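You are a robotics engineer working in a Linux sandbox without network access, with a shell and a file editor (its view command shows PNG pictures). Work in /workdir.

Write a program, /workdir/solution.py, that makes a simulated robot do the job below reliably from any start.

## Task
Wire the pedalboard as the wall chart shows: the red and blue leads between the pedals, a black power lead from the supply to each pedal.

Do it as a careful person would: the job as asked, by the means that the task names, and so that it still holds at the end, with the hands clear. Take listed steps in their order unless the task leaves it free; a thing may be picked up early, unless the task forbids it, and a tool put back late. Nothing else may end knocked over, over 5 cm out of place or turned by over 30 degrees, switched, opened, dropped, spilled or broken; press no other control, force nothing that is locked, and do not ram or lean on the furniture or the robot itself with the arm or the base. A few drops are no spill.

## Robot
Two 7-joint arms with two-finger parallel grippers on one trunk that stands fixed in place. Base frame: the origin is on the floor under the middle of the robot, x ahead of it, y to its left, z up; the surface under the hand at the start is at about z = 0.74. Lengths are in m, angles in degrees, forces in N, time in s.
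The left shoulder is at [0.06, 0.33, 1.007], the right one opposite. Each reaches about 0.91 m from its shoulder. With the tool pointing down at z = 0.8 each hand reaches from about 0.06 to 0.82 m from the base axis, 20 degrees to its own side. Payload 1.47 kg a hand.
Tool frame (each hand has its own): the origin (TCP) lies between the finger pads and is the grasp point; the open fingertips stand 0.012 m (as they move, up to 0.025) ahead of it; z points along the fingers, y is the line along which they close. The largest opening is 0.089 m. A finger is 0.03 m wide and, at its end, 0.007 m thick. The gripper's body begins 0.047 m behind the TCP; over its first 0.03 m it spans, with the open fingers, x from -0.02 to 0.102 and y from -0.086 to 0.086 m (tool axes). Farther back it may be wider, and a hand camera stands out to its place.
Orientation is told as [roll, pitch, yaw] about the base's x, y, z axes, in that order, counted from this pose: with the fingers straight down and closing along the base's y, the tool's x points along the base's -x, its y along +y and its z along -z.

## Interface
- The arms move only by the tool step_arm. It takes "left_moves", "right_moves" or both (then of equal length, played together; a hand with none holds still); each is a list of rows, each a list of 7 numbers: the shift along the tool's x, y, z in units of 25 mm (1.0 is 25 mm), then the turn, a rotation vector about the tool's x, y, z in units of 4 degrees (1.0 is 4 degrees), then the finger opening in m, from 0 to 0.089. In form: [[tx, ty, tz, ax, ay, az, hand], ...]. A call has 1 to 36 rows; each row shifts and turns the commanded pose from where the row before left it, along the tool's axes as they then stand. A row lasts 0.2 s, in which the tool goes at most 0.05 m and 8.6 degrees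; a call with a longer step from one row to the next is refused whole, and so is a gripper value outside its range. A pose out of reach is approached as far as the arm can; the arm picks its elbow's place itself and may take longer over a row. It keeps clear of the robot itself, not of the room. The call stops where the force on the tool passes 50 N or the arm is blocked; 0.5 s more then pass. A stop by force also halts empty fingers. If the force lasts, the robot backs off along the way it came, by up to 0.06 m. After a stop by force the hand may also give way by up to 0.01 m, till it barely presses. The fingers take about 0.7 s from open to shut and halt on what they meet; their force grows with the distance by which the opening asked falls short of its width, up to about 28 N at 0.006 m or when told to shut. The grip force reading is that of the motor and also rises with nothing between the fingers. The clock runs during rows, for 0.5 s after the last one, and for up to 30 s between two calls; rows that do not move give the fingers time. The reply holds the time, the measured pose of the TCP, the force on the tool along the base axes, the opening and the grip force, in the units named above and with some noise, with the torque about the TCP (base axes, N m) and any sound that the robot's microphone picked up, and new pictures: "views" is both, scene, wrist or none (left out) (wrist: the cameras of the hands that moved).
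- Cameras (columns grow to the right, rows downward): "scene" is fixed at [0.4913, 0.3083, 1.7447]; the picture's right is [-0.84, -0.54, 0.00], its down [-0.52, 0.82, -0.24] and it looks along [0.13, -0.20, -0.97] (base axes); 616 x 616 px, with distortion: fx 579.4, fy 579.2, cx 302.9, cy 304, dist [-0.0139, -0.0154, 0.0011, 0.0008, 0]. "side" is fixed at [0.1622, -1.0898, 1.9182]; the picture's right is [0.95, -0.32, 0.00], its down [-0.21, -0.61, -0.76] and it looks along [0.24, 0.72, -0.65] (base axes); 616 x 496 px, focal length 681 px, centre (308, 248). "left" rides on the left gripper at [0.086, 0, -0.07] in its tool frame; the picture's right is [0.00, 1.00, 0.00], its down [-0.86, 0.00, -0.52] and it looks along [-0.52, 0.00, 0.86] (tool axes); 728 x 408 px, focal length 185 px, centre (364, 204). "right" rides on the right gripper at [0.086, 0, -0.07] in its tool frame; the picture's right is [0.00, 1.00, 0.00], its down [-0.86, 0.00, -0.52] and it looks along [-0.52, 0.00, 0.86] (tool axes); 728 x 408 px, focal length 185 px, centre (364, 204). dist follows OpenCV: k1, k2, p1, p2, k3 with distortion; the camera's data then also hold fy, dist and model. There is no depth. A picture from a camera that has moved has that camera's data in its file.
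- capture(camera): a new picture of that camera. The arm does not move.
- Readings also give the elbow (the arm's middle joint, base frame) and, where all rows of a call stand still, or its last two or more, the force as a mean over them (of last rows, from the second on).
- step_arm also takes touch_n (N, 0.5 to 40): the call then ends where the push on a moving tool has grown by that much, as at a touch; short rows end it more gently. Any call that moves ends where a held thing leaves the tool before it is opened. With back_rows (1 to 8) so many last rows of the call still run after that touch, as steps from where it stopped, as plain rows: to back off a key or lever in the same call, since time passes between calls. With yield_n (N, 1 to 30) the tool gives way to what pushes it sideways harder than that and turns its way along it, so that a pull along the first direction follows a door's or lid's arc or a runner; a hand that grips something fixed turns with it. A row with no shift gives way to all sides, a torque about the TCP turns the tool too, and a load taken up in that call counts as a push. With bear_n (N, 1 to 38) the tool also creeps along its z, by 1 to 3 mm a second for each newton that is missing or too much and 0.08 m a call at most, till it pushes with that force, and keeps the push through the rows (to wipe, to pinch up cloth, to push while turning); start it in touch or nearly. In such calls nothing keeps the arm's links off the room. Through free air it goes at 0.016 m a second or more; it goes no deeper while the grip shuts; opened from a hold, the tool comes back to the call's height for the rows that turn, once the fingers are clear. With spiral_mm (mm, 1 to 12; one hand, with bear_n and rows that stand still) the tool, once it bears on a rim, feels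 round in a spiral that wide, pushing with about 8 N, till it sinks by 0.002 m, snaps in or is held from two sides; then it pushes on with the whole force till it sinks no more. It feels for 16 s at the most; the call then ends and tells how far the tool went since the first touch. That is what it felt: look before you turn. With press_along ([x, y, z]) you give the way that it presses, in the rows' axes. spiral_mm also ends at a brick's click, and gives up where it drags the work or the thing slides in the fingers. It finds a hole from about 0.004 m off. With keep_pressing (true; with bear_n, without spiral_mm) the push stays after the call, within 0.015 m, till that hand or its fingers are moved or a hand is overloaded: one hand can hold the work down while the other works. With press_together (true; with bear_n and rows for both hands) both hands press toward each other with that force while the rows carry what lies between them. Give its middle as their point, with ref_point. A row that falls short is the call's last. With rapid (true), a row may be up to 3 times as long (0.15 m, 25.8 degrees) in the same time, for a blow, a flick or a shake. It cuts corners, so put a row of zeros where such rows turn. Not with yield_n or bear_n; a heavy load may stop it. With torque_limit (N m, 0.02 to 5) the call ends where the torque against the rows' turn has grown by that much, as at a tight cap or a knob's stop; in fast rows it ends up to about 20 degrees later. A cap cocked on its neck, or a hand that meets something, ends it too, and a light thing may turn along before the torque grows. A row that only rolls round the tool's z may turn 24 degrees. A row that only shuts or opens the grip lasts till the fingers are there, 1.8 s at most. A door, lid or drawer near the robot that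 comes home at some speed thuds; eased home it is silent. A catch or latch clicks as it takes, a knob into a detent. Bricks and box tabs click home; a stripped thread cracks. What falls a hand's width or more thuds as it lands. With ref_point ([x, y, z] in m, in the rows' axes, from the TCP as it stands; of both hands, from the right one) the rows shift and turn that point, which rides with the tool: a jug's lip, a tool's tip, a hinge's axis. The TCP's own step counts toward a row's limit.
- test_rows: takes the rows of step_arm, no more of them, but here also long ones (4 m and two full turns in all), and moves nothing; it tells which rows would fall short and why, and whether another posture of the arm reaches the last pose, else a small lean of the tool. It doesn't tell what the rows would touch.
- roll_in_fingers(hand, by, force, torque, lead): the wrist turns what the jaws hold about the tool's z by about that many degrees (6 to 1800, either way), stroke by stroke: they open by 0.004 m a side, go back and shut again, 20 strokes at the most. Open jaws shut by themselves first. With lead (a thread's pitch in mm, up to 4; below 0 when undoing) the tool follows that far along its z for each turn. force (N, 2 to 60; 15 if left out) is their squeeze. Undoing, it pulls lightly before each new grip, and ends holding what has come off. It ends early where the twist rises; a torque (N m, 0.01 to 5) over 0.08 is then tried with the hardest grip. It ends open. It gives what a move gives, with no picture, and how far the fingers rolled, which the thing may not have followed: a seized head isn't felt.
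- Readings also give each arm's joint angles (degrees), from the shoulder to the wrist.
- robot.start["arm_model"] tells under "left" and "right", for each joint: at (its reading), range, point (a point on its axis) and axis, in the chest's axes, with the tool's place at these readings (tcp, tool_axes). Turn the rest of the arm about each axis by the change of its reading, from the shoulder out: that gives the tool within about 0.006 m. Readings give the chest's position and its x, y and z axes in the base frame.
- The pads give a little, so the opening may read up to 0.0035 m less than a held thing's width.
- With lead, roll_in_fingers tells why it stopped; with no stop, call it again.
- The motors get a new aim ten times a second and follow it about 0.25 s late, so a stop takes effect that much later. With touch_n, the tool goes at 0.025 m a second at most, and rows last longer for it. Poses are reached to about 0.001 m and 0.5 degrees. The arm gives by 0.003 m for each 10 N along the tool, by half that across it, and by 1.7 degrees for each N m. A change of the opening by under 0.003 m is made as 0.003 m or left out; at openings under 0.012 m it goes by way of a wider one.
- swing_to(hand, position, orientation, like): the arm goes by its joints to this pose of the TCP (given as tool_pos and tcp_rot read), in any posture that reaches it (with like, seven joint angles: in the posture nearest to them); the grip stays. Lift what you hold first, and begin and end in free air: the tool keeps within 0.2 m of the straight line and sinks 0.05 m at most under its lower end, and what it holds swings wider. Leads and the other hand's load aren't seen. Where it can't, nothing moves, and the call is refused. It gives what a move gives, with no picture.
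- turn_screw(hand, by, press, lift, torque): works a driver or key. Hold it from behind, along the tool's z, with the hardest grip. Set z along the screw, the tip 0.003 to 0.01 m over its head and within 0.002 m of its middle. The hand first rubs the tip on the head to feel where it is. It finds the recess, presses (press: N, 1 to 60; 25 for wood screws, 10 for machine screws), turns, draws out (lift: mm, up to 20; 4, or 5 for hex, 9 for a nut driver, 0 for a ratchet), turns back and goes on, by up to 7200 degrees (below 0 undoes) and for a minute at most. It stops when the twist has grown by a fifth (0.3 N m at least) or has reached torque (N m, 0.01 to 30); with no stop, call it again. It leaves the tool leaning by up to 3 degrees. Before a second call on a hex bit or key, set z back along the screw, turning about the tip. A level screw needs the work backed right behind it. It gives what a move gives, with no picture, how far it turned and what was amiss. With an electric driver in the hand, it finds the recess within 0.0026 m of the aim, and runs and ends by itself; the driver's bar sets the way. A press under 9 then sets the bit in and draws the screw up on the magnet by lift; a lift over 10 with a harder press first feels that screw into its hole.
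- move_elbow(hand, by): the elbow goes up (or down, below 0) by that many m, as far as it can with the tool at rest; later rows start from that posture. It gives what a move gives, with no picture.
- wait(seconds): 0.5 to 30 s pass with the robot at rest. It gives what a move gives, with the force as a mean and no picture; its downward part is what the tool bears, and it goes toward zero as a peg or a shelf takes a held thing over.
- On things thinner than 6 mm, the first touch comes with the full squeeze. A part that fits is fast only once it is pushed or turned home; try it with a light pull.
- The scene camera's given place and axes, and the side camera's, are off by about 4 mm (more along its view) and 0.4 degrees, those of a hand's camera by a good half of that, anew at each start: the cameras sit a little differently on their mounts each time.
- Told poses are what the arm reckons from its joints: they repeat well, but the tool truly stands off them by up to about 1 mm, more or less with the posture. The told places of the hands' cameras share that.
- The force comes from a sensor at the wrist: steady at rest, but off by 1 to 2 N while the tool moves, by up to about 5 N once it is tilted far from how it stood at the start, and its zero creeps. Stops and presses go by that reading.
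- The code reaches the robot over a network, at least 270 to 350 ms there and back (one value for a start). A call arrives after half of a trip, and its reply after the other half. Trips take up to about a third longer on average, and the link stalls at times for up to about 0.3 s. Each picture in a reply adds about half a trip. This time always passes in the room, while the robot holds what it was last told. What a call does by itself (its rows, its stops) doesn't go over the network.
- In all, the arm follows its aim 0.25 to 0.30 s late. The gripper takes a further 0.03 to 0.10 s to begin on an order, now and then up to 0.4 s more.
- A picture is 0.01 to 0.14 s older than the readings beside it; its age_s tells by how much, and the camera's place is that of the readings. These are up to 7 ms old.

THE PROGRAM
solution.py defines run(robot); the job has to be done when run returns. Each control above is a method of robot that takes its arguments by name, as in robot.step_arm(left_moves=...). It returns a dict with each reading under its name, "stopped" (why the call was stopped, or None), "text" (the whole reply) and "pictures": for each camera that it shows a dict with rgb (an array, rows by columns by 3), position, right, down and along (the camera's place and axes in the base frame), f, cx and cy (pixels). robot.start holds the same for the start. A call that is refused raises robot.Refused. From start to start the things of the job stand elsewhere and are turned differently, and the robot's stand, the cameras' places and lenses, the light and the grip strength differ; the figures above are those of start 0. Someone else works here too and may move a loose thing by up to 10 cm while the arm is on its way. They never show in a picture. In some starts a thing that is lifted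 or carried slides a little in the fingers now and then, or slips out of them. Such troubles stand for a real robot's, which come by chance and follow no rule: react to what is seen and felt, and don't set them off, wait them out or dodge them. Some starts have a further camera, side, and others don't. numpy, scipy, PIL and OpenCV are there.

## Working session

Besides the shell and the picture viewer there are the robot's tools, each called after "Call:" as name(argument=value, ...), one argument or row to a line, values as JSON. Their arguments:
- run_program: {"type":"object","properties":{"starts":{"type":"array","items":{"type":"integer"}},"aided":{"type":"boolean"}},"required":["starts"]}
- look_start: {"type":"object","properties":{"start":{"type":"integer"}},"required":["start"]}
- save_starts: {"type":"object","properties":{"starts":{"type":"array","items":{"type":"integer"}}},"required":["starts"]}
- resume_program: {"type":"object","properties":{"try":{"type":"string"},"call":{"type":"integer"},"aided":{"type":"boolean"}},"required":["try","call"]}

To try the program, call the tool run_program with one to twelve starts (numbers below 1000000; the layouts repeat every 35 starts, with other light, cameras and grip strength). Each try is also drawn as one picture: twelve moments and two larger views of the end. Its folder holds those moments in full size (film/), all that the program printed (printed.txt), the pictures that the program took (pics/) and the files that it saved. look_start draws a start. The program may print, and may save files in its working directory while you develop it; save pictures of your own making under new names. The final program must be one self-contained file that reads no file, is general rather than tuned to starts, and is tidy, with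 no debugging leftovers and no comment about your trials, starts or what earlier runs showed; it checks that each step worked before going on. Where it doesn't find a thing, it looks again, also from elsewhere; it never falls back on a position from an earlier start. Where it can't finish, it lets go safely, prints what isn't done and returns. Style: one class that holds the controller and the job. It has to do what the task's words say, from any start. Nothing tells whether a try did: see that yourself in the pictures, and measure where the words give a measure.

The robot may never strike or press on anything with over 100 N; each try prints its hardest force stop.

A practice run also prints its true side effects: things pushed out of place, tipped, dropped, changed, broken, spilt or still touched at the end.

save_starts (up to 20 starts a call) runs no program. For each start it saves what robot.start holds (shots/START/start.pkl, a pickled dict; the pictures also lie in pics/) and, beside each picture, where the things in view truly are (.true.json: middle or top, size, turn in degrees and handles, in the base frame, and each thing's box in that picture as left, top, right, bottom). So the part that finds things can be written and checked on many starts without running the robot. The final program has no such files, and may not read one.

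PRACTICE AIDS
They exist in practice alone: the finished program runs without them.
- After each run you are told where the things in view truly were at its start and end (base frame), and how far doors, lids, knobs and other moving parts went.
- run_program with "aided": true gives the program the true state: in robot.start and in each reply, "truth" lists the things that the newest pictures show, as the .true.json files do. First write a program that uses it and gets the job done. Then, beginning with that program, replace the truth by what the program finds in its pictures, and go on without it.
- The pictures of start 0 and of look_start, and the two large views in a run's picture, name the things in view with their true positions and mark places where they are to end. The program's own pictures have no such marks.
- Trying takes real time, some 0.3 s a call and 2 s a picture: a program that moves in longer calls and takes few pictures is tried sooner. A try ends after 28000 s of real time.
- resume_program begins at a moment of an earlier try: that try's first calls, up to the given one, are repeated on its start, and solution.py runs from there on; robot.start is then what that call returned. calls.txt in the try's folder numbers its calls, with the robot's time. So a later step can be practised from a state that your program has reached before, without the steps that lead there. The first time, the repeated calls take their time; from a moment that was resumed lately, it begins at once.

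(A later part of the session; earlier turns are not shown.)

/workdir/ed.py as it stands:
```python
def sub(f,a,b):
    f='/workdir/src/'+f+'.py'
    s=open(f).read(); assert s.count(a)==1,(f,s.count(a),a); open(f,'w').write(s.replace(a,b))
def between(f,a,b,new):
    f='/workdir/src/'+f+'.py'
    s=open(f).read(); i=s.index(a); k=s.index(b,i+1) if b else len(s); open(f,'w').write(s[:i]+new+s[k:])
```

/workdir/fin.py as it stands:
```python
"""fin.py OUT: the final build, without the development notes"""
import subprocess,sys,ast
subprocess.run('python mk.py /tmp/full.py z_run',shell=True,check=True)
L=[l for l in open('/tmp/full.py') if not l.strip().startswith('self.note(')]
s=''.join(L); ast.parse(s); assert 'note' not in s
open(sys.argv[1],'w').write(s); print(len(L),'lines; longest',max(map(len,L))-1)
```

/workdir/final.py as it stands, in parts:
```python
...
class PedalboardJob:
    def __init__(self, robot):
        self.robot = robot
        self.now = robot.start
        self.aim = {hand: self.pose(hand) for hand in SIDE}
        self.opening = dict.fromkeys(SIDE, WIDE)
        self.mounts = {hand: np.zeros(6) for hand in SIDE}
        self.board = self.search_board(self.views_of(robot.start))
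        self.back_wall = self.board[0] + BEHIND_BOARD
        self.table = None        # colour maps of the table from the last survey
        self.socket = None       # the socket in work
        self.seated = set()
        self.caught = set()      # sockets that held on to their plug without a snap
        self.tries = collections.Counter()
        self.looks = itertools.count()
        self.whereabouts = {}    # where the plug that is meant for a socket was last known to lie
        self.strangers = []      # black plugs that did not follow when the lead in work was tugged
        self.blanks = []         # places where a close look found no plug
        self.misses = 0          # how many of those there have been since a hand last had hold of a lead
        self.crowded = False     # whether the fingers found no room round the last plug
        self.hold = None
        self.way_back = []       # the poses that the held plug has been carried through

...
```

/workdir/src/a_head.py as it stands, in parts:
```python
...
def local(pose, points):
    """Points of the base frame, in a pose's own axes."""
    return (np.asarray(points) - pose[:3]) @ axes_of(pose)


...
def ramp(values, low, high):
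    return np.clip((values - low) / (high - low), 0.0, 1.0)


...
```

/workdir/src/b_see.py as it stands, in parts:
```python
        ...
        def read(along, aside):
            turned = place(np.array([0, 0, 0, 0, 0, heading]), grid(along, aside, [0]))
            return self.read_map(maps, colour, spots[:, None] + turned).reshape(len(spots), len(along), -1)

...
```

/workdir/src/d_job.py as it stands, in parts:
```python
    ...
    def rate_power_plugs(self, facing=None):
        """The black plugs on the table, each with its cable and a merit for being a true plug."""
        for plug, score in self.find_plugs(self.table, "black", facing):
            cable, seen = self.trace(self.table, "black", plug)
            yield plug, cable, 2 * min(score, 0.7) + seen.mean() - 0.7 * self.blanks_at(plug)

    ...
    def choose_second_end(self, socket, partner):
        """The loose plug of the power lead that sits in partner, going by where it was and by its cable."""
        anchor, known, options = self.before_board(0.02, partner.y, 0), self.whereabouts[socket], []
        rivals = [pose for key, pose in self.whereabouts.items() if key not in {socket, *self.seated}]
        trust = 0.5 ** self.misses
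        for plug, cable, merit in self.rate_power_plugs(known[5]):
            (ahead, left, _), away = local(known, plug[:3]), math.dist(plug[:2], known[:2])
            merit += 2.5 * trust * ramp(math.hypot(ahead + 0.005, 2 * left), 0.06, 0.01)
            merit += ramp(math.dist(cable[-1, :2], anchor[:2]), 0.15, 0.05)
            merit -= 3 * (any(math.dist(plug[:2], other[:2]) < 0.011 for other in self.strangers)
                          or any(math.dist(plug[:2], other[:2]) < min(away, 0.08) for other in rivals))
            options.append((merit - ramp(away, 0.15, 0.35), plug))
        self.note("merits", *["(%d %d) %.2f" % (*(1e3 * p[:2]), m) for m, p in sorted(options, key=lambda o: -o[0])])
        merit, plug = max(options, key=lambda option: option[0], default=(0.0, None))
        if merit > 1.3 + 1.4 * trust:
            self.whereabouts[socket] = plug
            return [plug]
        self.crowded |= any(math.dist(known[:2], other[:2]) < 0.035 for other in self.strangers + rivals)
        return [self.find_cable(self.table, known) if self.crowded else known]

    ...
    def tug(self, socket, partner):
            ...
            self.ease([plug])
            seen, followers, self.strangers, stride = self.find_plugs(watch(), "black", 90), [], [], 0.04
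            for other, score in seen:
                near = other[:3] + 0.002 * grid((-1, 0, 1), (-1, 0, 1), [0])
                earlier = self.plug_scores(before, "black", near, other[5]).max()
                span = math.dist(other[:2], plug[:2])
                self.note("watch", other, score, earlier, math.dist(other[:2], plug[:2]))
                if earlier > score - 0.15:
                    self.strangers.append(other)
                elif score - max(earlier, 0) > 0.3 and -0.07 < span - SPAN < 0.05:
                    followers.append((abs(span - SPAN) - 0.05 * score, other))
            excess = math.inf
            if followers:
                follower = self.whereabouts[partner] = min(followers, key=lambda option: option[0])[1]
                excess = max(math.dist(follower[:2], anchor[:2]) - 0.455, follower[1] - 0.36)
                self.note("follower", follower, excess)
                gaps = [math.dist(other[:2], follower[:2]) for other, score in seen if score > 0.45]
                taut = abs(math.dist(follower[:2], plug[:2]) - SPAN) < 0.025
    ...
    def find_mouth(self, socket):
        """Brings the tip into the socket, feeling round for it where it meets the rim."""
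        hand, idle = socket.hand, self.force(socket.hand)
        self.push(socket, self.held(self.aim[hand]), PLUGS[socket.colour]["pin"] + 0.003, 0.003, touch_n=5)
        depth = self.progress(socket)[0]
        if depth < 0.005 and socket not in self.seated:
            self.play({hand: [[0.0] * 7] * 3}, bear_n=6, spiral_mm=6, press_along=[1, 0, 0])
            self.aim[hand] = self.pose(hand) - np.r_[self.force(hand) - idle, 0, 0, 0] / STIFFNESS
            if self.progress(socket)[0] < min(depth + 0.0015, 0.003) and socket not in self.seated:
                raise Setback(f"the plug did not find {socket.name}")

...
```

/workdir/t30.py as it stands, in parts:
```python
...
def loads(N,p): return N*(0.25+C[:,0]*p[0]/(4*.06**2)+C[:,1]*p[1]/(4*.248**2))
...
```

View /workdir/view/a.png

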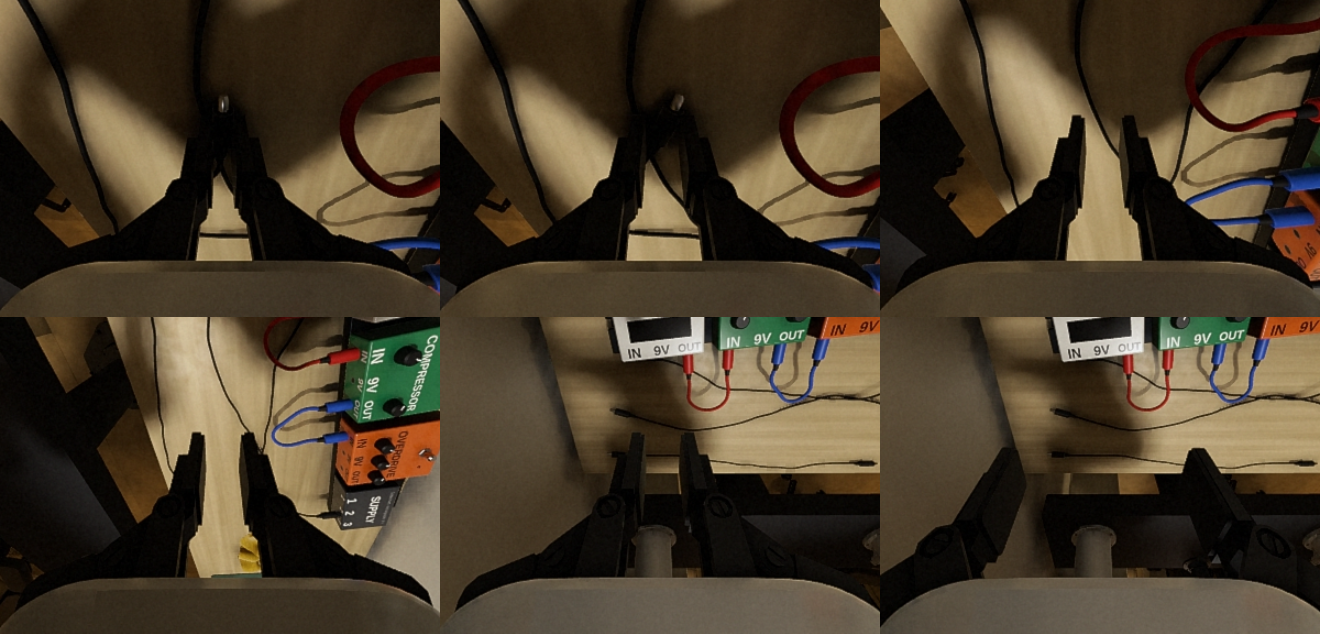

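```bash
cd /workdir && for r in 030 031 032 033 034 040 035 036 041 042; do echo "== $r $(ls -d runs/${r}_start* | wc -l)"; cat runs/${r}_start*/notes.txt | grep SETBACK | cut -d' ' -f4- | sed -E 's/[0-9]+\.[0-9]+/N/; s/\(.*//' | sort | uniq -c | sort -rn; done; cat pst3.py
```

```text
== 030 6
      1 the plug did not snap into tuner OUT
      1 the plug binds in the mouth of tuner OUT
== 031 10
      2 the fingers landed on something beside the black plug
      2 the black plug is no longer there
      1 the plug did not snap into tuner OUT
      1 the plug did not snap into supply 3
      1 the plug did not snap into supply 1
      1 the plug did not snap into overdrive 9V
== 032 8
      2 the fingers landed on something beside the black plug
      2 the black plug is no longer there
      1 the plug did not snap into compressor IN
      1 the black plug slipped out of the fingers
      1 the black plug cannot be gripped where it lies
== 033 1
      4 the black plug is held back
== 034 10
      3 the fingers landed on something beside the black plug
      2 the fingers landed on something beside the red plug
      2 the black plug is no longer there
      1 the plug did not snap into supply 3
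      1 the plug binds in the mouth of compressor IN
== 040 6
      2 the plug did not snap into compressor IN
== 035 6
     16 the black plug is no longer there
     10 the red plug slipped out of the fingers
      7 the black plug cannot be gripped where it lies
      6 the black plug slipped out of the fingers
      4 the fingers landed on something beside the black plug
      3 the plug did not snap into supply 2
      2 the left hand did not arrive 
      2 the board was not found
      1 the right hand did not arrive 
      1 the plug did not find compressor 9V
      1 the blue plug slipped out of the fingers
== 036 6
      8 the blue plug slipped out of the fingers
      7 the plug did not snap into supply 3
      7 the black plug slipped out of the fingers
      6 the fingers landed on something beside the black plug
      5 the black plug is no longer there
      3 the board was not found
      2 the red plug slipped out of the fingers
      1 the plug did not snap into tuner OUT
      1 no plug was seen to follow the black lead
== 041 6
      8 the red plug slipped out of the fingers
      6 the blue plug slipped out of the fingers
      6 the black plug is no longer there
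      3 the grip on the black plug is N mm wide
      3 the black plug slipped out of the fingers
      1 the red plug cannot be gripped where it lies
== 042 6
      7 the red plug slipped out of the fingers
      6 the blue plug slipped out of the fingers
      4 the black plug slipped out of the fingers
      3 the fingers landed on something beside the black plug
      3 the black plug is no longer there
      3 the black plug cannot be gripped where it lies
      1 the plug did not snap into supply 3
      1 the plug did not find tuner 9V
      1 the fingers missed the black cable
      1 the black plug is held back
from pst import *
D=[]
for r in rows:
    A=r['at']; pre=[a for a in A if a[6]==0]; H=[a for a in A if a[6]==1]; H2=[a for a in A if a[6]==2]
    if len(H)<2: continue
    D.append((r['s'].hand=='right',pre[-1][2],len(pre)>2,r['snap']==1,H[0][2],H[1][2]-H[0][2],H[1][5],(H2[0][5]-H[0][5]) if H2 else np.nan,r['st']))
D=np.array(D,float)
for hand in (1,0):
  print('right' if hand else 'left')
  for lo,hi in ((-9,-1.5),(-1.5,-.5),(-.5,.5),(.5,1.5),(1.5,2.1),(2.1,3),(3,9)):
    m=(D[:,0]==hand)&(D[:,1]>=lo)&(D[:,1]<hi)
    if m.any(): print(' up',lo,hi,'n',m.sum(),'spiral',int(D[m,2].sum()),'fail',int((1-D[m,3]).sum()),'dz ok %.2f'%D[m&(D[:,3]==1),5].mean(),'residual',D[m&(D[:,3]==0),7].round(1))
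```

```bash
cd /workdir && cat src/b_see.py | sed -n 150,296p
```

```text
                for row, yaw in zip(score, yaws):
                    turned = place(np.array([0, 0, 0, 0, 0, yaw]), points)
                    row += warp(hue, self.project(view, places[:, None] + turned)) @ signs
            turn, spot = np.unravel_index(score.argmax(), score.shape)
            pose = np.r_[places[spot], 0, 0, yaws[turn]]
        return pose

    def fit_board(self, views, calibrate=False):
        """Updates the board's pose from these views, whether it has stayed or been moved."""
        fits = [self.align(views, guess, calibrate) for guess in (self.board, self.search_board(views))]
        pose, mounts, agree, share = fits[int(fits[1][2] > 1.2 * fits[0][2])]
        self.note("fit", [(a, round(s, 2), *(1e3 * (p - self.board)[:2]).round().tolist()) for p, _, a, s in fits])
        if agree < 20 or share < 0.15:
            raise Setback("the board was not found")
        self.board, self.mounts = pose, mounts

    # ------------------------------------------------------------------ seeing plugs

    def colour_maps(self, views, low, high, height=0.007):
        """How red, blue and black each cell between two corners looks, at a height over the table.

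        The board is left out, and so are the plugs in it that stand over that height."""
        xs, ys = np.arange(low[0], high[0], CELL), np.arange(low[1], high[1], CELL)
        cells = np.stack(np.meshgrid(xs, ys, [TABLE + height], indexing="ij"), -1)[:, :, 0]
        disc = cv2.getStructuringElement(cv2.MORPH_ELLIPSE, (23, 23))
        sums, total = np.zeros((3, len(xs), len(ys))), 0.0
        for view in views:
            free = view["free"].copy()
            for near, far in [BOARD_SHADOW, *self.solids()] if height < SOCKET_HEIGHT else BOARD_SOLIDS:
                corners = place(self.board, grid((near[0], far[0]), np.linspace(near[1], far[1], 12),
                                                 (near[2], far[2])))
                corners = corners[(corners - view["eye"]) @ view["axes"][2] > 0.015]
                if len(corners) > 2:
                    hull = cv2.convexHull(self.project(view, corners).astype(np.int32))
                    cv2.fillConvexPoly(free, hull, 0)
            pixels = self.project(view, cells)
            steep = ramp(unit(view["eye"] - cells)[..., 2], 0.3, 1.0)
            weight = (warp(free, pixels) > 0.99) * steep ** 4
            if weight.max() < 0.01:
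                continue
            top = warp(cv2.GaussianBlur(view["rgb"], (0, 0), 0.5), pixels) + 2
            tints = top[weight > 0.2 * weight.max()]
            r, g, b = np.moveaxis(top / np.median(tints / tints[:, 1:2], 0), -1, 0)
            light = cv2.morphologyEx(cv2.GaussianBlur(g, (0, 0), 1.0), cv2.MORPH_CLOSE, disc)
            yellow = cv2.GaussianBlur(ramp((g - b) / (g + 0.1 * light), 0.3, 0.45), (0, 0), 2.0)
            cloth = cv2.morphologyEx(np.float32(yellow > 0.6), cv2.MORPH_CLOSE, disc)
            red, blue = ramp((r - g) / light, 0.15, 0.7), ramp((b - r) / light, 0.3, 0.8)
            black = ramp(1 - r / light, 0.2, 0.65) * (1 - blue)
            sums += weight * np.array([red, blue, black]) * (1 - cv2.dilate(cloth, np.ones((7, 7))))
            total += weight
        maps = np.float32(sums / np.maximum(total, 1e-4))
        return dict(zip(PLUGS, maps), corner=np.array(low[:2]))

    def solids(self):
        """Boxes, in the board's axes, round the board and the plugs that sit in it."""
        boxes = list(BOARD_SOLIDS)
        for socket in self.seated:
            plug = PLUGS[socket.colour]
            size = np.array([plug["half"] + 0.005, plug["radius"], plug["radius"]])
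            middle = np.array([FACE - size[0], socket.y, SOCKET_HEIGHT])
            boxes.append([middle - size, middle + size])
        return np.array(boxes)

    @staticmethod
    def read_map(maps, colour, points):
        return warp(maps[colour], ((points[..., :2] - maps["corner"]) / CELL)[..., ::-1])

    def plug_scores(self, maps, colour, spots, heading):
        """How well the map shows a plug's body, with a cable behind it, at each spot."""
        radius, half = PLUGS[colour]["radius"], PLUGS[colour]["half"]
        across = np.arange(-0.006, 0.0061, CELL)

        def read(along, aside):
            turned = place(np.array([0, 0, 0, 0, 0, heading]), grid(along, aside, [0]))
            return self.read_map(maps, colour, spots[:, None] + turned).reshape(len(spots), len(along), -1)

        body, tail = np.linspace(0.002 - half, half - 0.002, 6), half + np.array([0.012, 0.019, 0.026, 0.033])
        parts = ((1.0, body, radius - 0.002), (-0.6, body, radius + 0.0045),
                 (-0.4, (half + 0.004, half + 0.007), 0.0045), (-0.25, (-half - 0.012, -half - 0.02), 0.0065))
        behind, ahead = (read(sign * tail, across).max(2).mean(1) for sign in (-1, 1))
        return (sum(share * read(along, (-aside, aside)).mean((1, 2)) for share, along, aside in parts)
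                + 0.6 * np.minimum(behind - 0.7, 0) - 0.2 * ahead)

    def find_plugs(self, maps, colour, facing=None):
        """Poses of the plugs of one colour that lie on the table, each with a score, best first.

        Where another cable makes it doubtful which end is the tip, facing is the likely heading."""
        radius, half = PLUGS[colour]["radius"], PLUGS[colour]["half"]
        solid = cv2.GaussianBlur(maps[colour], (0, 0), 0.003 / CELL)
        spots = np.argwhere(solid > 0.45)[:20000] * CELL + maps["corner"]
        if not len(spots):
            return []
        spots = np.c_[spots, np.full(len(spots), TABLE + radius)]
        headings = np.arange(0, 360, 6.0)
        scores = np.array([self.plug_scores(maps, colour, spots, heading) for heading in headings])
        if facing is not None:
            scores -= 0.25 * ramp(abs(wrap(headings - facing)), 40, 120)[:, None]
        best, plugs = scores.max(0), []
        while best.max() > 0.2 and len(plugs) < 16:
            spot = best.argmax()
            plugs.append((np.r_[spots[spot], 0, 0, headings[scores[:, spot].argmax()]], best[spot]))
            apart = local(plugs[-1][0], spots)
            best[np.hypot(apart[:, 0] / (2.2 * half), apart[:, 1] / (1.6 * radius)) < 1] = 0
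        return plugs

    def find_in_socket(self, maps, socket):
        """Where a plug that stands in the socket has its middle, and the score for that."""
        plug = PLUGS[socket.colour]
        offsets = grid(np.arange(-0.003, plug["pin"] + 0.003, 0.0005), (-0.001, 0, 0.001), [0])
        spots = place(self.before_board(plug["half"], socket.y, SOCKET_HEIGHT, 0, self.board[5]), -offsets)
        scores = self.plug_scores(maps, socket.colour, spots, self.board[5])
        return spots[scores.argmax()], scores.max()

    def trace(self, maps, colour, plug):
        """Follows a cable from its plug for a power lead's length, straight on at crossings.

        Gives poses along it that face the plug, and whether a cable was seen at each."""
        stride, bends = 0.005, grid(np.arange(-24, 25, 3), np.arange(-15, 16, 1.5))
        angles = np.radians(bends[:, :1] + bends[:, 1:] * np.arange(7))
        arcs = stride * np.cumsum(np.exp(1j * angles), 1)
        effort = 0.0004 * bends[:, 0] ** 2 + 0.003 * bends[:, 1] ** 2
        heading = -np.exp(1j * np.radians(plug[5]))
        here, poses, seen = complex(*plug[:2]) + 0.02 * heading, [], []
        for _ in range(round((CABLE + 0.01) / stride)):
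            ahead = here + heading * arcs
            cover = ramp(self.read_map(maps, colour, np.stack([ahead.real, ahead.imag], -1)), 0.1, 0.6)
            best = np.argmax(cover.mean(1) - effort)
            here, heading = ahead[best, 0], heading * arcs[best, 0] / stride
            poses.append([here.real, here.imag, plug[2], 0, 0, np.angle(-heading, deg=True)])
            seen.append(cover[best, 0] > 0.4)
        return np.array(poses), np.array(seen)

    def find_cable(self, maps, near):
        """The pose of a hidden power plug, close to near, behind which a cable is best seen."""
        tail = grid(np.arange(-0.065, -0.019, 0.003), [0], [0])
        changes = grid((-0.02, 0), np.arange(-0.024, 0.025, 0.003), [0], [0], [0], range(-45, 46, 9))
        return max((compose(near, change) for change in changes),
                   key=lambda pose: self.read_map(maps, "black", place(pose, tail)[None]).mean())

    def find_front(self, view, plug):
        """Moves a power plug's pose along its axis to where the dark body meets the bright pin."""
        along = np.arange(-0.016, 0.0161, 0.0005)
        probes = place(plug, grid(POWER["half"] + 0.001 + along, np.linspace(-0.0045, 0.0045, 7), [0]))
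        light = np.log(sample(view["rgb"][..., 0], self.project(view, probes)) + 10)
        rise = np.correlate(light.reshape(len(along), -1).mean(1), [-1] * 4 + [0] + [1] * 4)
        return shifted(plug, ahead=along[4 + rise.argmax()])
```

```bash
cd /workdir && python - <<'E'
import glob,json,re,numpy as np
rows=[]
for d in sorted(glob.glob('runs/03[0-9]_start*')+glob.glob('runs/04[0-2]_start*')):
    try: G=[json.loads(l) for l in open(d+'/log.jsonl')]; N=open(d+'/notes.txt').read().splitlines()
    except: continue
    at={}; sock={}
    cur=None
    for l in N:
        p=l.split()
        if p[2]=='socket': cur=' '.join(p[3:])
        if p[2]=='at': at.setdefault(int(p[0]),[float(x) for x in re.search(r'\[(.*?)\]',l).group(1).split()]); sock[int(p[0])]=cur
    for e in G:
        if 'spiral_mm' in e['args'] and e['n'] in at and e['n']-1 in at:
            a,b=at[e['n']-1],at[e['n']]
            rows.append((round(b[0]-a[0],1),a[0],b[0],sock[e['n']],d[5:],e['n'],(e['stopped'] or '')[30:70]))
rows.sort()
print(len(rows))
for r in rows[:14]: print(r)
E
```

```text
468
(1.2, -1.3, -0.1, 'compressor 9V', '035_start373', 293, 'it sank and bears again, or is held from')
(1.2, -0.5, 0.7, 'tuner 9V', '042_start556', 244, 'it sank and bears again, or is held from')
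(1.5, 0.4, 1.9, 'tuner 9V', '035_start325', 177, 'it sank and bears again, or is held from')
(1.6, 1.3, 2.9, 'supply 3', '031_start183', 129, ' it sank and bears again, or is held fro')
(1.6, 2.1, 3.7, 'supply 1', '041_start492', 330, '')
(1.6, 3.2, 4.8, 'supply 2', '042_start468', 252, ' it sank and bears again, or is held fro')
(1.6, 4.0, 5.6, 'overdrive 9V', '032_start197', 290, 'it sank and bears again, or is held from')
(1.7, 1.0, 2.7, 'tuner 9V', '040_start479', 176, 'it sank and bears again, or is held from')
(1.7, 2.1, 3.8, 'supply 1', '032_start200', 241, ' it sank and bears again, or is held fro')
(1.7, 2.3, 4.0, 'overdrive 9V', '030_start195', 293, 'it sank and bears again, or is held from')
(1.8, -2.0, -0.2, 'supply 3', '031_start215', 131, ' it sank and bears again, or is held fro')
(1.8, 0.3, 2.1, 'supply 2', '031_start183', 208, '')
(1.8, 1.3, 3.1, 'overdrive 9V', '031_start214', 273, '')
(1.8, 2.0, 3.8, 'overdrive 9V', '031_start177', 275, 'it sank and bears again, or is held from')
```

```bash
cd /workdir && cp -r src src_v10 && python - <<'E'
from ed import *
sub('d_job','min(depth + 0.0015, 0.003)','min(depth + 0.0008, 0.003)')
sub('d_job','''                    self.strangers.append(other)
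''','''                    self.strangers.append((other, 0.011 + 0.02 * ramp(score, 0.6, 0.7)))
''')
between('d_job','''        rivals = [pose for key, pose''','''            options.append((merit - ramp(away, 0.15, 0.35), plug))''','''        others = self.strangers + [(pose, 0.08) for key, pose in self.whereabouts.items()
                                   if key not in {socket, *self.seated}]
        trust = 0.5 ** self.misses
        for plug, cable, merit in self.rate_power_plugs(known[5]):
            (ahead, left, _), away = local(known, plug[:3]), math.dist(plug[:2], known[:2])
            merit += 2.5 * trust * ramp(math.hypot(ahead + 0.005, 2 * left), 0.06, 0.01)
            merit += ramp(math.dist(cable[-1, :2], anchor[:2]), 0.15, 0.05)
            merit -= 3 * any(math.dist(plug[:2], other[:2]) < np.clip(away, 0.011, stray) for other, stray in others)
''')
E
sed -n '/def choose_second_end/,/def power_plugs_in_front/p' src/d_job.py; cat ed.py
```

```text
    def choose_second_end(self, socket, partner):
        """The loose plug of the power lead that sits in partner, going by where it was and by its cable."""
        anchor, known, options = self.before_board(0.02, partner.y, 0), self.whereabouts[socket], []
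        others = self.strangers + [(pose, 0.08) for key, pose in self.whereabouts.items()
                                   if key not in {socket, *self.seated}]
        trust = 0.5 ** self.misses
        for plug, cable, merit in self.rate_power_plugs(known[5]):
            (ahead, left, _), away = local(known, plug[:3]), math.dist(plug[:2], known[:2])
            merit += 2.5 * trust * ramp(math.hypot(ahead + 0.005, 2 * left), 0.06, 0.01)
            merit += ramp(math.dist(cable[-1, :2], anchor[:2]), 0.15, 0.05)
            merit -= 3 * any(math.dist(plug[:2], other[:2]) < np.clip(away, 0.011, stray) for other, stray in others)
            options.append((merit - ramp(away, 0.15, 0.35), plug))
        self.note("merits", *["(%d %d) %.2f" % (*(1e3 * p[:2]), m) for m, p in sorted(options, key=lambda o: -o[0])])
        merit, plug = max(options, key=lambda option: option[0], default=(0.0, None))
        if merit > 1.3 + 1.4 * trust:
            self.whereabouts[socket] = plug
            return [plug]
        self.crowded |= any(math.dist(known[:2], other[:2]) < 0.035 for other in self.strangers + rivals)
        return [self.find_cable(self.table, known) if self.crowded else known]

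    def power_plugs_in_front(self):
def sub(f,a,b):
    f='/workdir/src/'+f+'.py'
    s=open(f).read(); assert s.count(a)==1,(f,s.count(a),a); open(f,'w').write(s.replace(a,b))
def between(f,a,b,new):
    f='/workdir/src/'+f+'.py'
    s=open(f).read(); i=s.index(a); k=s.index(b,i+1) if b else len(s); open(f,'w').write(s[:i]+new+s[k:])
```

```bash
cd /workdir && python - <<'E'
from ed import *
sub('d_job','''            merit -= 3 * any(math.dist(plug[:2], other[:2]) < np.clip(away, 0.011, stray) for other, stray in others)
''','''            merit -= 3 * any(math.dist(plug[:2], other[:2]) < np.clip(away, 0.011, leeway)
                             for other, leeway in others)
''')
sub('d_job','for other in self.strangers + rivals)','for other, _ in others)')
sub('a_init','# black plugs that did not follow when the lead in work was tugged','# black plugs that did not follow the tugged lead, and how far each may stray')
E
grep -n strangers src/*.py; python fin.py solution.py && python lint.py solution.py; cp solution.py final.py
```

```text
src/a_init.py:17:        self.strangers = []      # black plugs that did not follow the tugged lead, and how far each may stray
src/d_job.py:99:        others = self.strangers + [(pose, 0.08) for key, pose in self.whereabouts.items()
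src/d_job.py:336:            seen, followers, self.strangers, stride = self.find_plugs(watch(), "black", 90), [], [], 0.04
src/d_job.py:343:                    self.strangers.append((other, 0.011 + 0.02 * ramp(score, 0.6, 0.7)))
1177 lines; longest 112
unused global run
unused def run
unused def __init__
unused local search_board row
undefined []
```

```bash
cd /workdir && sed -n 1,150p src/b_see.py
```

```text
    # ------------------------------------------------------------------ pictures

    @staticmethod
    def views_of(reply):
        """The reply's pictures, each with a mask of what the camera's own hand leaves free."""
        views = []
        for name, picture in reply["pictures"].items():
            free = np.ones(picture["rgb"].shape[:2], np.float32)
            if name in SIDE:
                gap = 810 * reply[name + "_grip_width"]
                hand = np.array([(0, 204), (0, 131), (1.1 * gap - 5, 131), (0.9 * gap - 5, 66),
                                 (gap - 5, 16), (gap + 20, 16), (gap + 62, 81),
                                 (0.6 * gap + 175, 141), (270, 204)])
                for side in (1, -1):
                    corners = hand * [side, 1] + [picture["cx"], picture["cy"]]
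                    cv2.fillPoly(free, [corners.astype(np.int32)], 0)
            views.append(dict(
                name=name, rgb=picture["rgb"].astype(np.float32), free=free, mixes={},
                eye=np.array(picture["position"], float), f=picture["f"],
                axes=np.array([picture["right"], picture["down"], picture["along"]], float),
                centre=np.array([picture["cx"], picture["cy"]]) - 0.5))
        return views

    def project(self, view, points, mounts=None):
        """Pixels of points, with the camera's mounting error; far off for points behind it."""
        mount = (mounts or self.mounts).get(view["name"], np.zeros(6))
        axes = Rotation.from_rotvec(mount[3:]).as_matrix() @ view["axes"]
        ray = (points - view["eye"] - mount[:3] @ view["axes"]) @ axes.T
        return ray[..., :2] / np.maximum(ray[..., 2:], 1e-3) * view["f"] + view["centre"]

    def measure_edges(self, view, pose, mounts, reach):
        """Finds the board's outline in a picture, within reach (m) of where the pose puts it.

        Gives the points in view, the edge's pixel and normal at each, and a weight."""
        found = [(np.zeros((0, 3)), np.zeros((0, 2)), np.zeros((0, 2)), np.zeros(0))]
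        for mix, points, along, outward in self.board_outline(local(pose, view["eye"])):
            depth = (place(pose, points) - view["eye"]) @ view["axes"][2]
            if not (depth > 0.04).any():
                continue
            if mix not in view["mixes"]:
                view["mixes"][mix] = cv2.GaussianBlur(view["rgb"] @ np.float32(mix), (0, 0), 0.7)
            pixels, ahead, outside = (self.project(view, place(pose, points + 0.001 * step), mounts)
                                      for step in (0, along, outward))
            tangent = unit(ahead - pixels)
            normal = tangent[:, ::-1] * [1, -1]
            normal *= np.sign(((outside - pixels) * normal).sum(1, keepdims=True))
            span = max(2.5, reach * view["f"] / np.median(depth[depth > 0.04]))
            steps = np.arange(-span - 1, span + 1.01, 0.5)
            lines = pixels[:, None] + steps[:, None] * normal[:, None]
            profile = sum(sample(view["mixes"][mix], lines + k * tangent[:, None])
                          for k in (-1.2, 0, 1.2)) / 3
            fall, steps = profile[:, :-4] - profile[:, 4:], steps[2:-2]
            best = np.argmax(fall * np.exp(-0.5 * (steps / span) ** 2), 1).clip(1, len(steps) - 2)
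            before, peak, after = (fall[np.arange(len(best)), best + k] for k in (-1, 0, 1))
            shift = steps[best] + 0.25 * (before - after) / np.minimum(
                before - 2 * peak + after, -1e-6)
            is_edge = (peak >= before) & (peak >= after) & (peak > 4)
            weight = is_edge * peak / (abs(peak) + 12)
            seen = (depth > 0.04) & (sample(view["free"], lines).min(1) > 0.99)
            edge = pixels + (is_edge * shift)[:, None] * normal
            found.append((points[seen], edge[seen], normal[seen], weight[seen]))
        return [np.concatenate(part) for part in zip(*found)]

    def align(self, views, pose, calibrate):
        """Fits the board's pose to its edges, and with calibrate the hand cameras' mounting errors.

        Gives both, the number of outline points that agree, and their share of those in view."""
        hands = list(SIDE) if calibrate else []
        scale = np.array([0.05, 0.05, 0, 0, 0, 10] + [0.0025, 0.0025, 0.003, 0.004, 0.004, 0.004] * len(hands))
        start = np.r_[pose, np.zeros(6 * len(hands))]

        def unpack(state):
            values = start + scale * state
            return values[:6], dict(zip(hands, values[6:].reshape(-1, 6))) or self.mounts

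        def misses(state):
            fitted, mounts = unpack(state)
            return np.concatenate([((self.project(view, place(fitted, points), mounts) - edge) * normal).sum(1)
                                   for view, (points, edge, normal, _) in zip(views, edges)])

        state = np.zeros(len(scale))
        for reach in (0.008, 0.005, 0.004, 0.003, 0.002, 0.002):
            edges = [self.measure_edges(view, *unpack(state), reach) for view in views]
            weight, miss = np.concatenate([e[3] for e in edges]), misses(state)
            slope = np.stack([(misses(state + 1e-4 * step) - miss) / 1e-4
                              for step in np.eye(len(state))], 1)
            change = np.zeros(len(state))
            for _ in range(8):
                trust = weight / (1 + ((miss + slope @ change) / max(0.5, 150 * reach)) ** 2)
                change = -np.linalg.solve(slope.T @ (trust[:, None] * slope) + np.eye(len(state)),
                                          slope.T @ (trust * miss) + state)
            state += change
        agree = int(((abs(misses(state)) < 0.9) & (weight > 0)).sum())
        return *unpack(state), agree, agree / max(len(weight), 1)

    # ------------------------------------------------------------------ seeing the board

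    @staticmethod
    def board_outline(eye, names=tuple(UNITS)):
        """Points on the units' silhouettes as seen from eye, with directions along and out."""
        outline = []
        for name in names:
            box, mix = UNITS[name]
            facing = np.array([eye < box[0], eye > box[1]])
            points, along = [], []
            for a, i, j in itertools.product(range(3), (0, 1), (0, 1)):
                b, c = (a + 1) % 3, (a + 2) % 3
                if facing[i, b] != facing[j, c]:
                    count = int((box[1, a] - box[0, a]) / 0.007)
                    edge = np.linspace(box[0], box[1], count + 2)[1:-1]
                    edge[:, b], edge[:, c] = box[i, b], box[j, c]
                    points += list(edge)
                    along += [np.eye(3)[a]] * count
            points, along = np.array(points), np.array(along)
            shown = np.ones(len(points), bool)
            for other in set(UNITS) - {name}:
                cuts = (UNITS[other][0][:, None] + [[[-0.002]], [[0.002]]] - points) / (eye - points)
                enter, leave = cuts.min(0).max(1), cuts.max(0).min(1)
                shown &= (enter > leave) | (leave < 0)
            outward = unit(np.cross(along, points - eye))
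            outward *= np.sign(((points - box.mean(0)) * outward).sum(1, keepdims=True))
            outline.append((mix, points[shown], along[shown], outward[shown]))
        return outline

    def search_board(self, views):
        """The board's rough pose, from the green and the orange pedal side by side."""
        hues = []
        for view in views:
            logs = np.log(cv2.GaussianBlur(view["rgb"], (0, 0), 1.0) + 6)
            redness = logs[..., 0] - logs[..., 1]
            for name, hue in (("compressor", ramp(-redness, 0.15, 0.4)),
                              ("overdrive", ramp(redness, 0.5, 0.8))):
                hues.append((view, name, cv2.GaussianBlur((hue - 0.3) * view["free"], (0, 0), 1.0)))
        pose = np.array([0.65, 0.1, TABLE, 0, 0, 0])
        for fine, spans, steps in ((False, (0.3, 0.39, 42), (0.015, 0.015, 6)),
                                   (True, (0.045, 0.021, 21), (0.003, 0.003, 1.2))):
            xs, ys, yaws = (middle + np.arange(-span, span + 1e-6, step)
                            for middle, span, step in zip(pose[[0, 1, 5]], spans, steps))
            places = grid(xs, ys, [TABLE])
            score = np.zeros((len(yaws), len(places)))
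            for view, name, hue in hues:
                if fine:
                    _, rim, _, outward = self.board_outline(local(pose, view["eye"]), [name])[0]
                    points = np.r_[(rim - 0.004 * outward)[::2], (rim + 0.004 * outward)[::2]]
                    signs = np.repeat([1, -1], len(points) // 2)
                else:
                    low, high = UNITS[name][0]
                    points = low + grid((0.03, 0.25, 0.5, 0.9), (0.1, 0.5, 0.9), [1]) * (high - low)
                    signs = np.ones(len(points))
                for row, yaw in zip(score, yaws):
```

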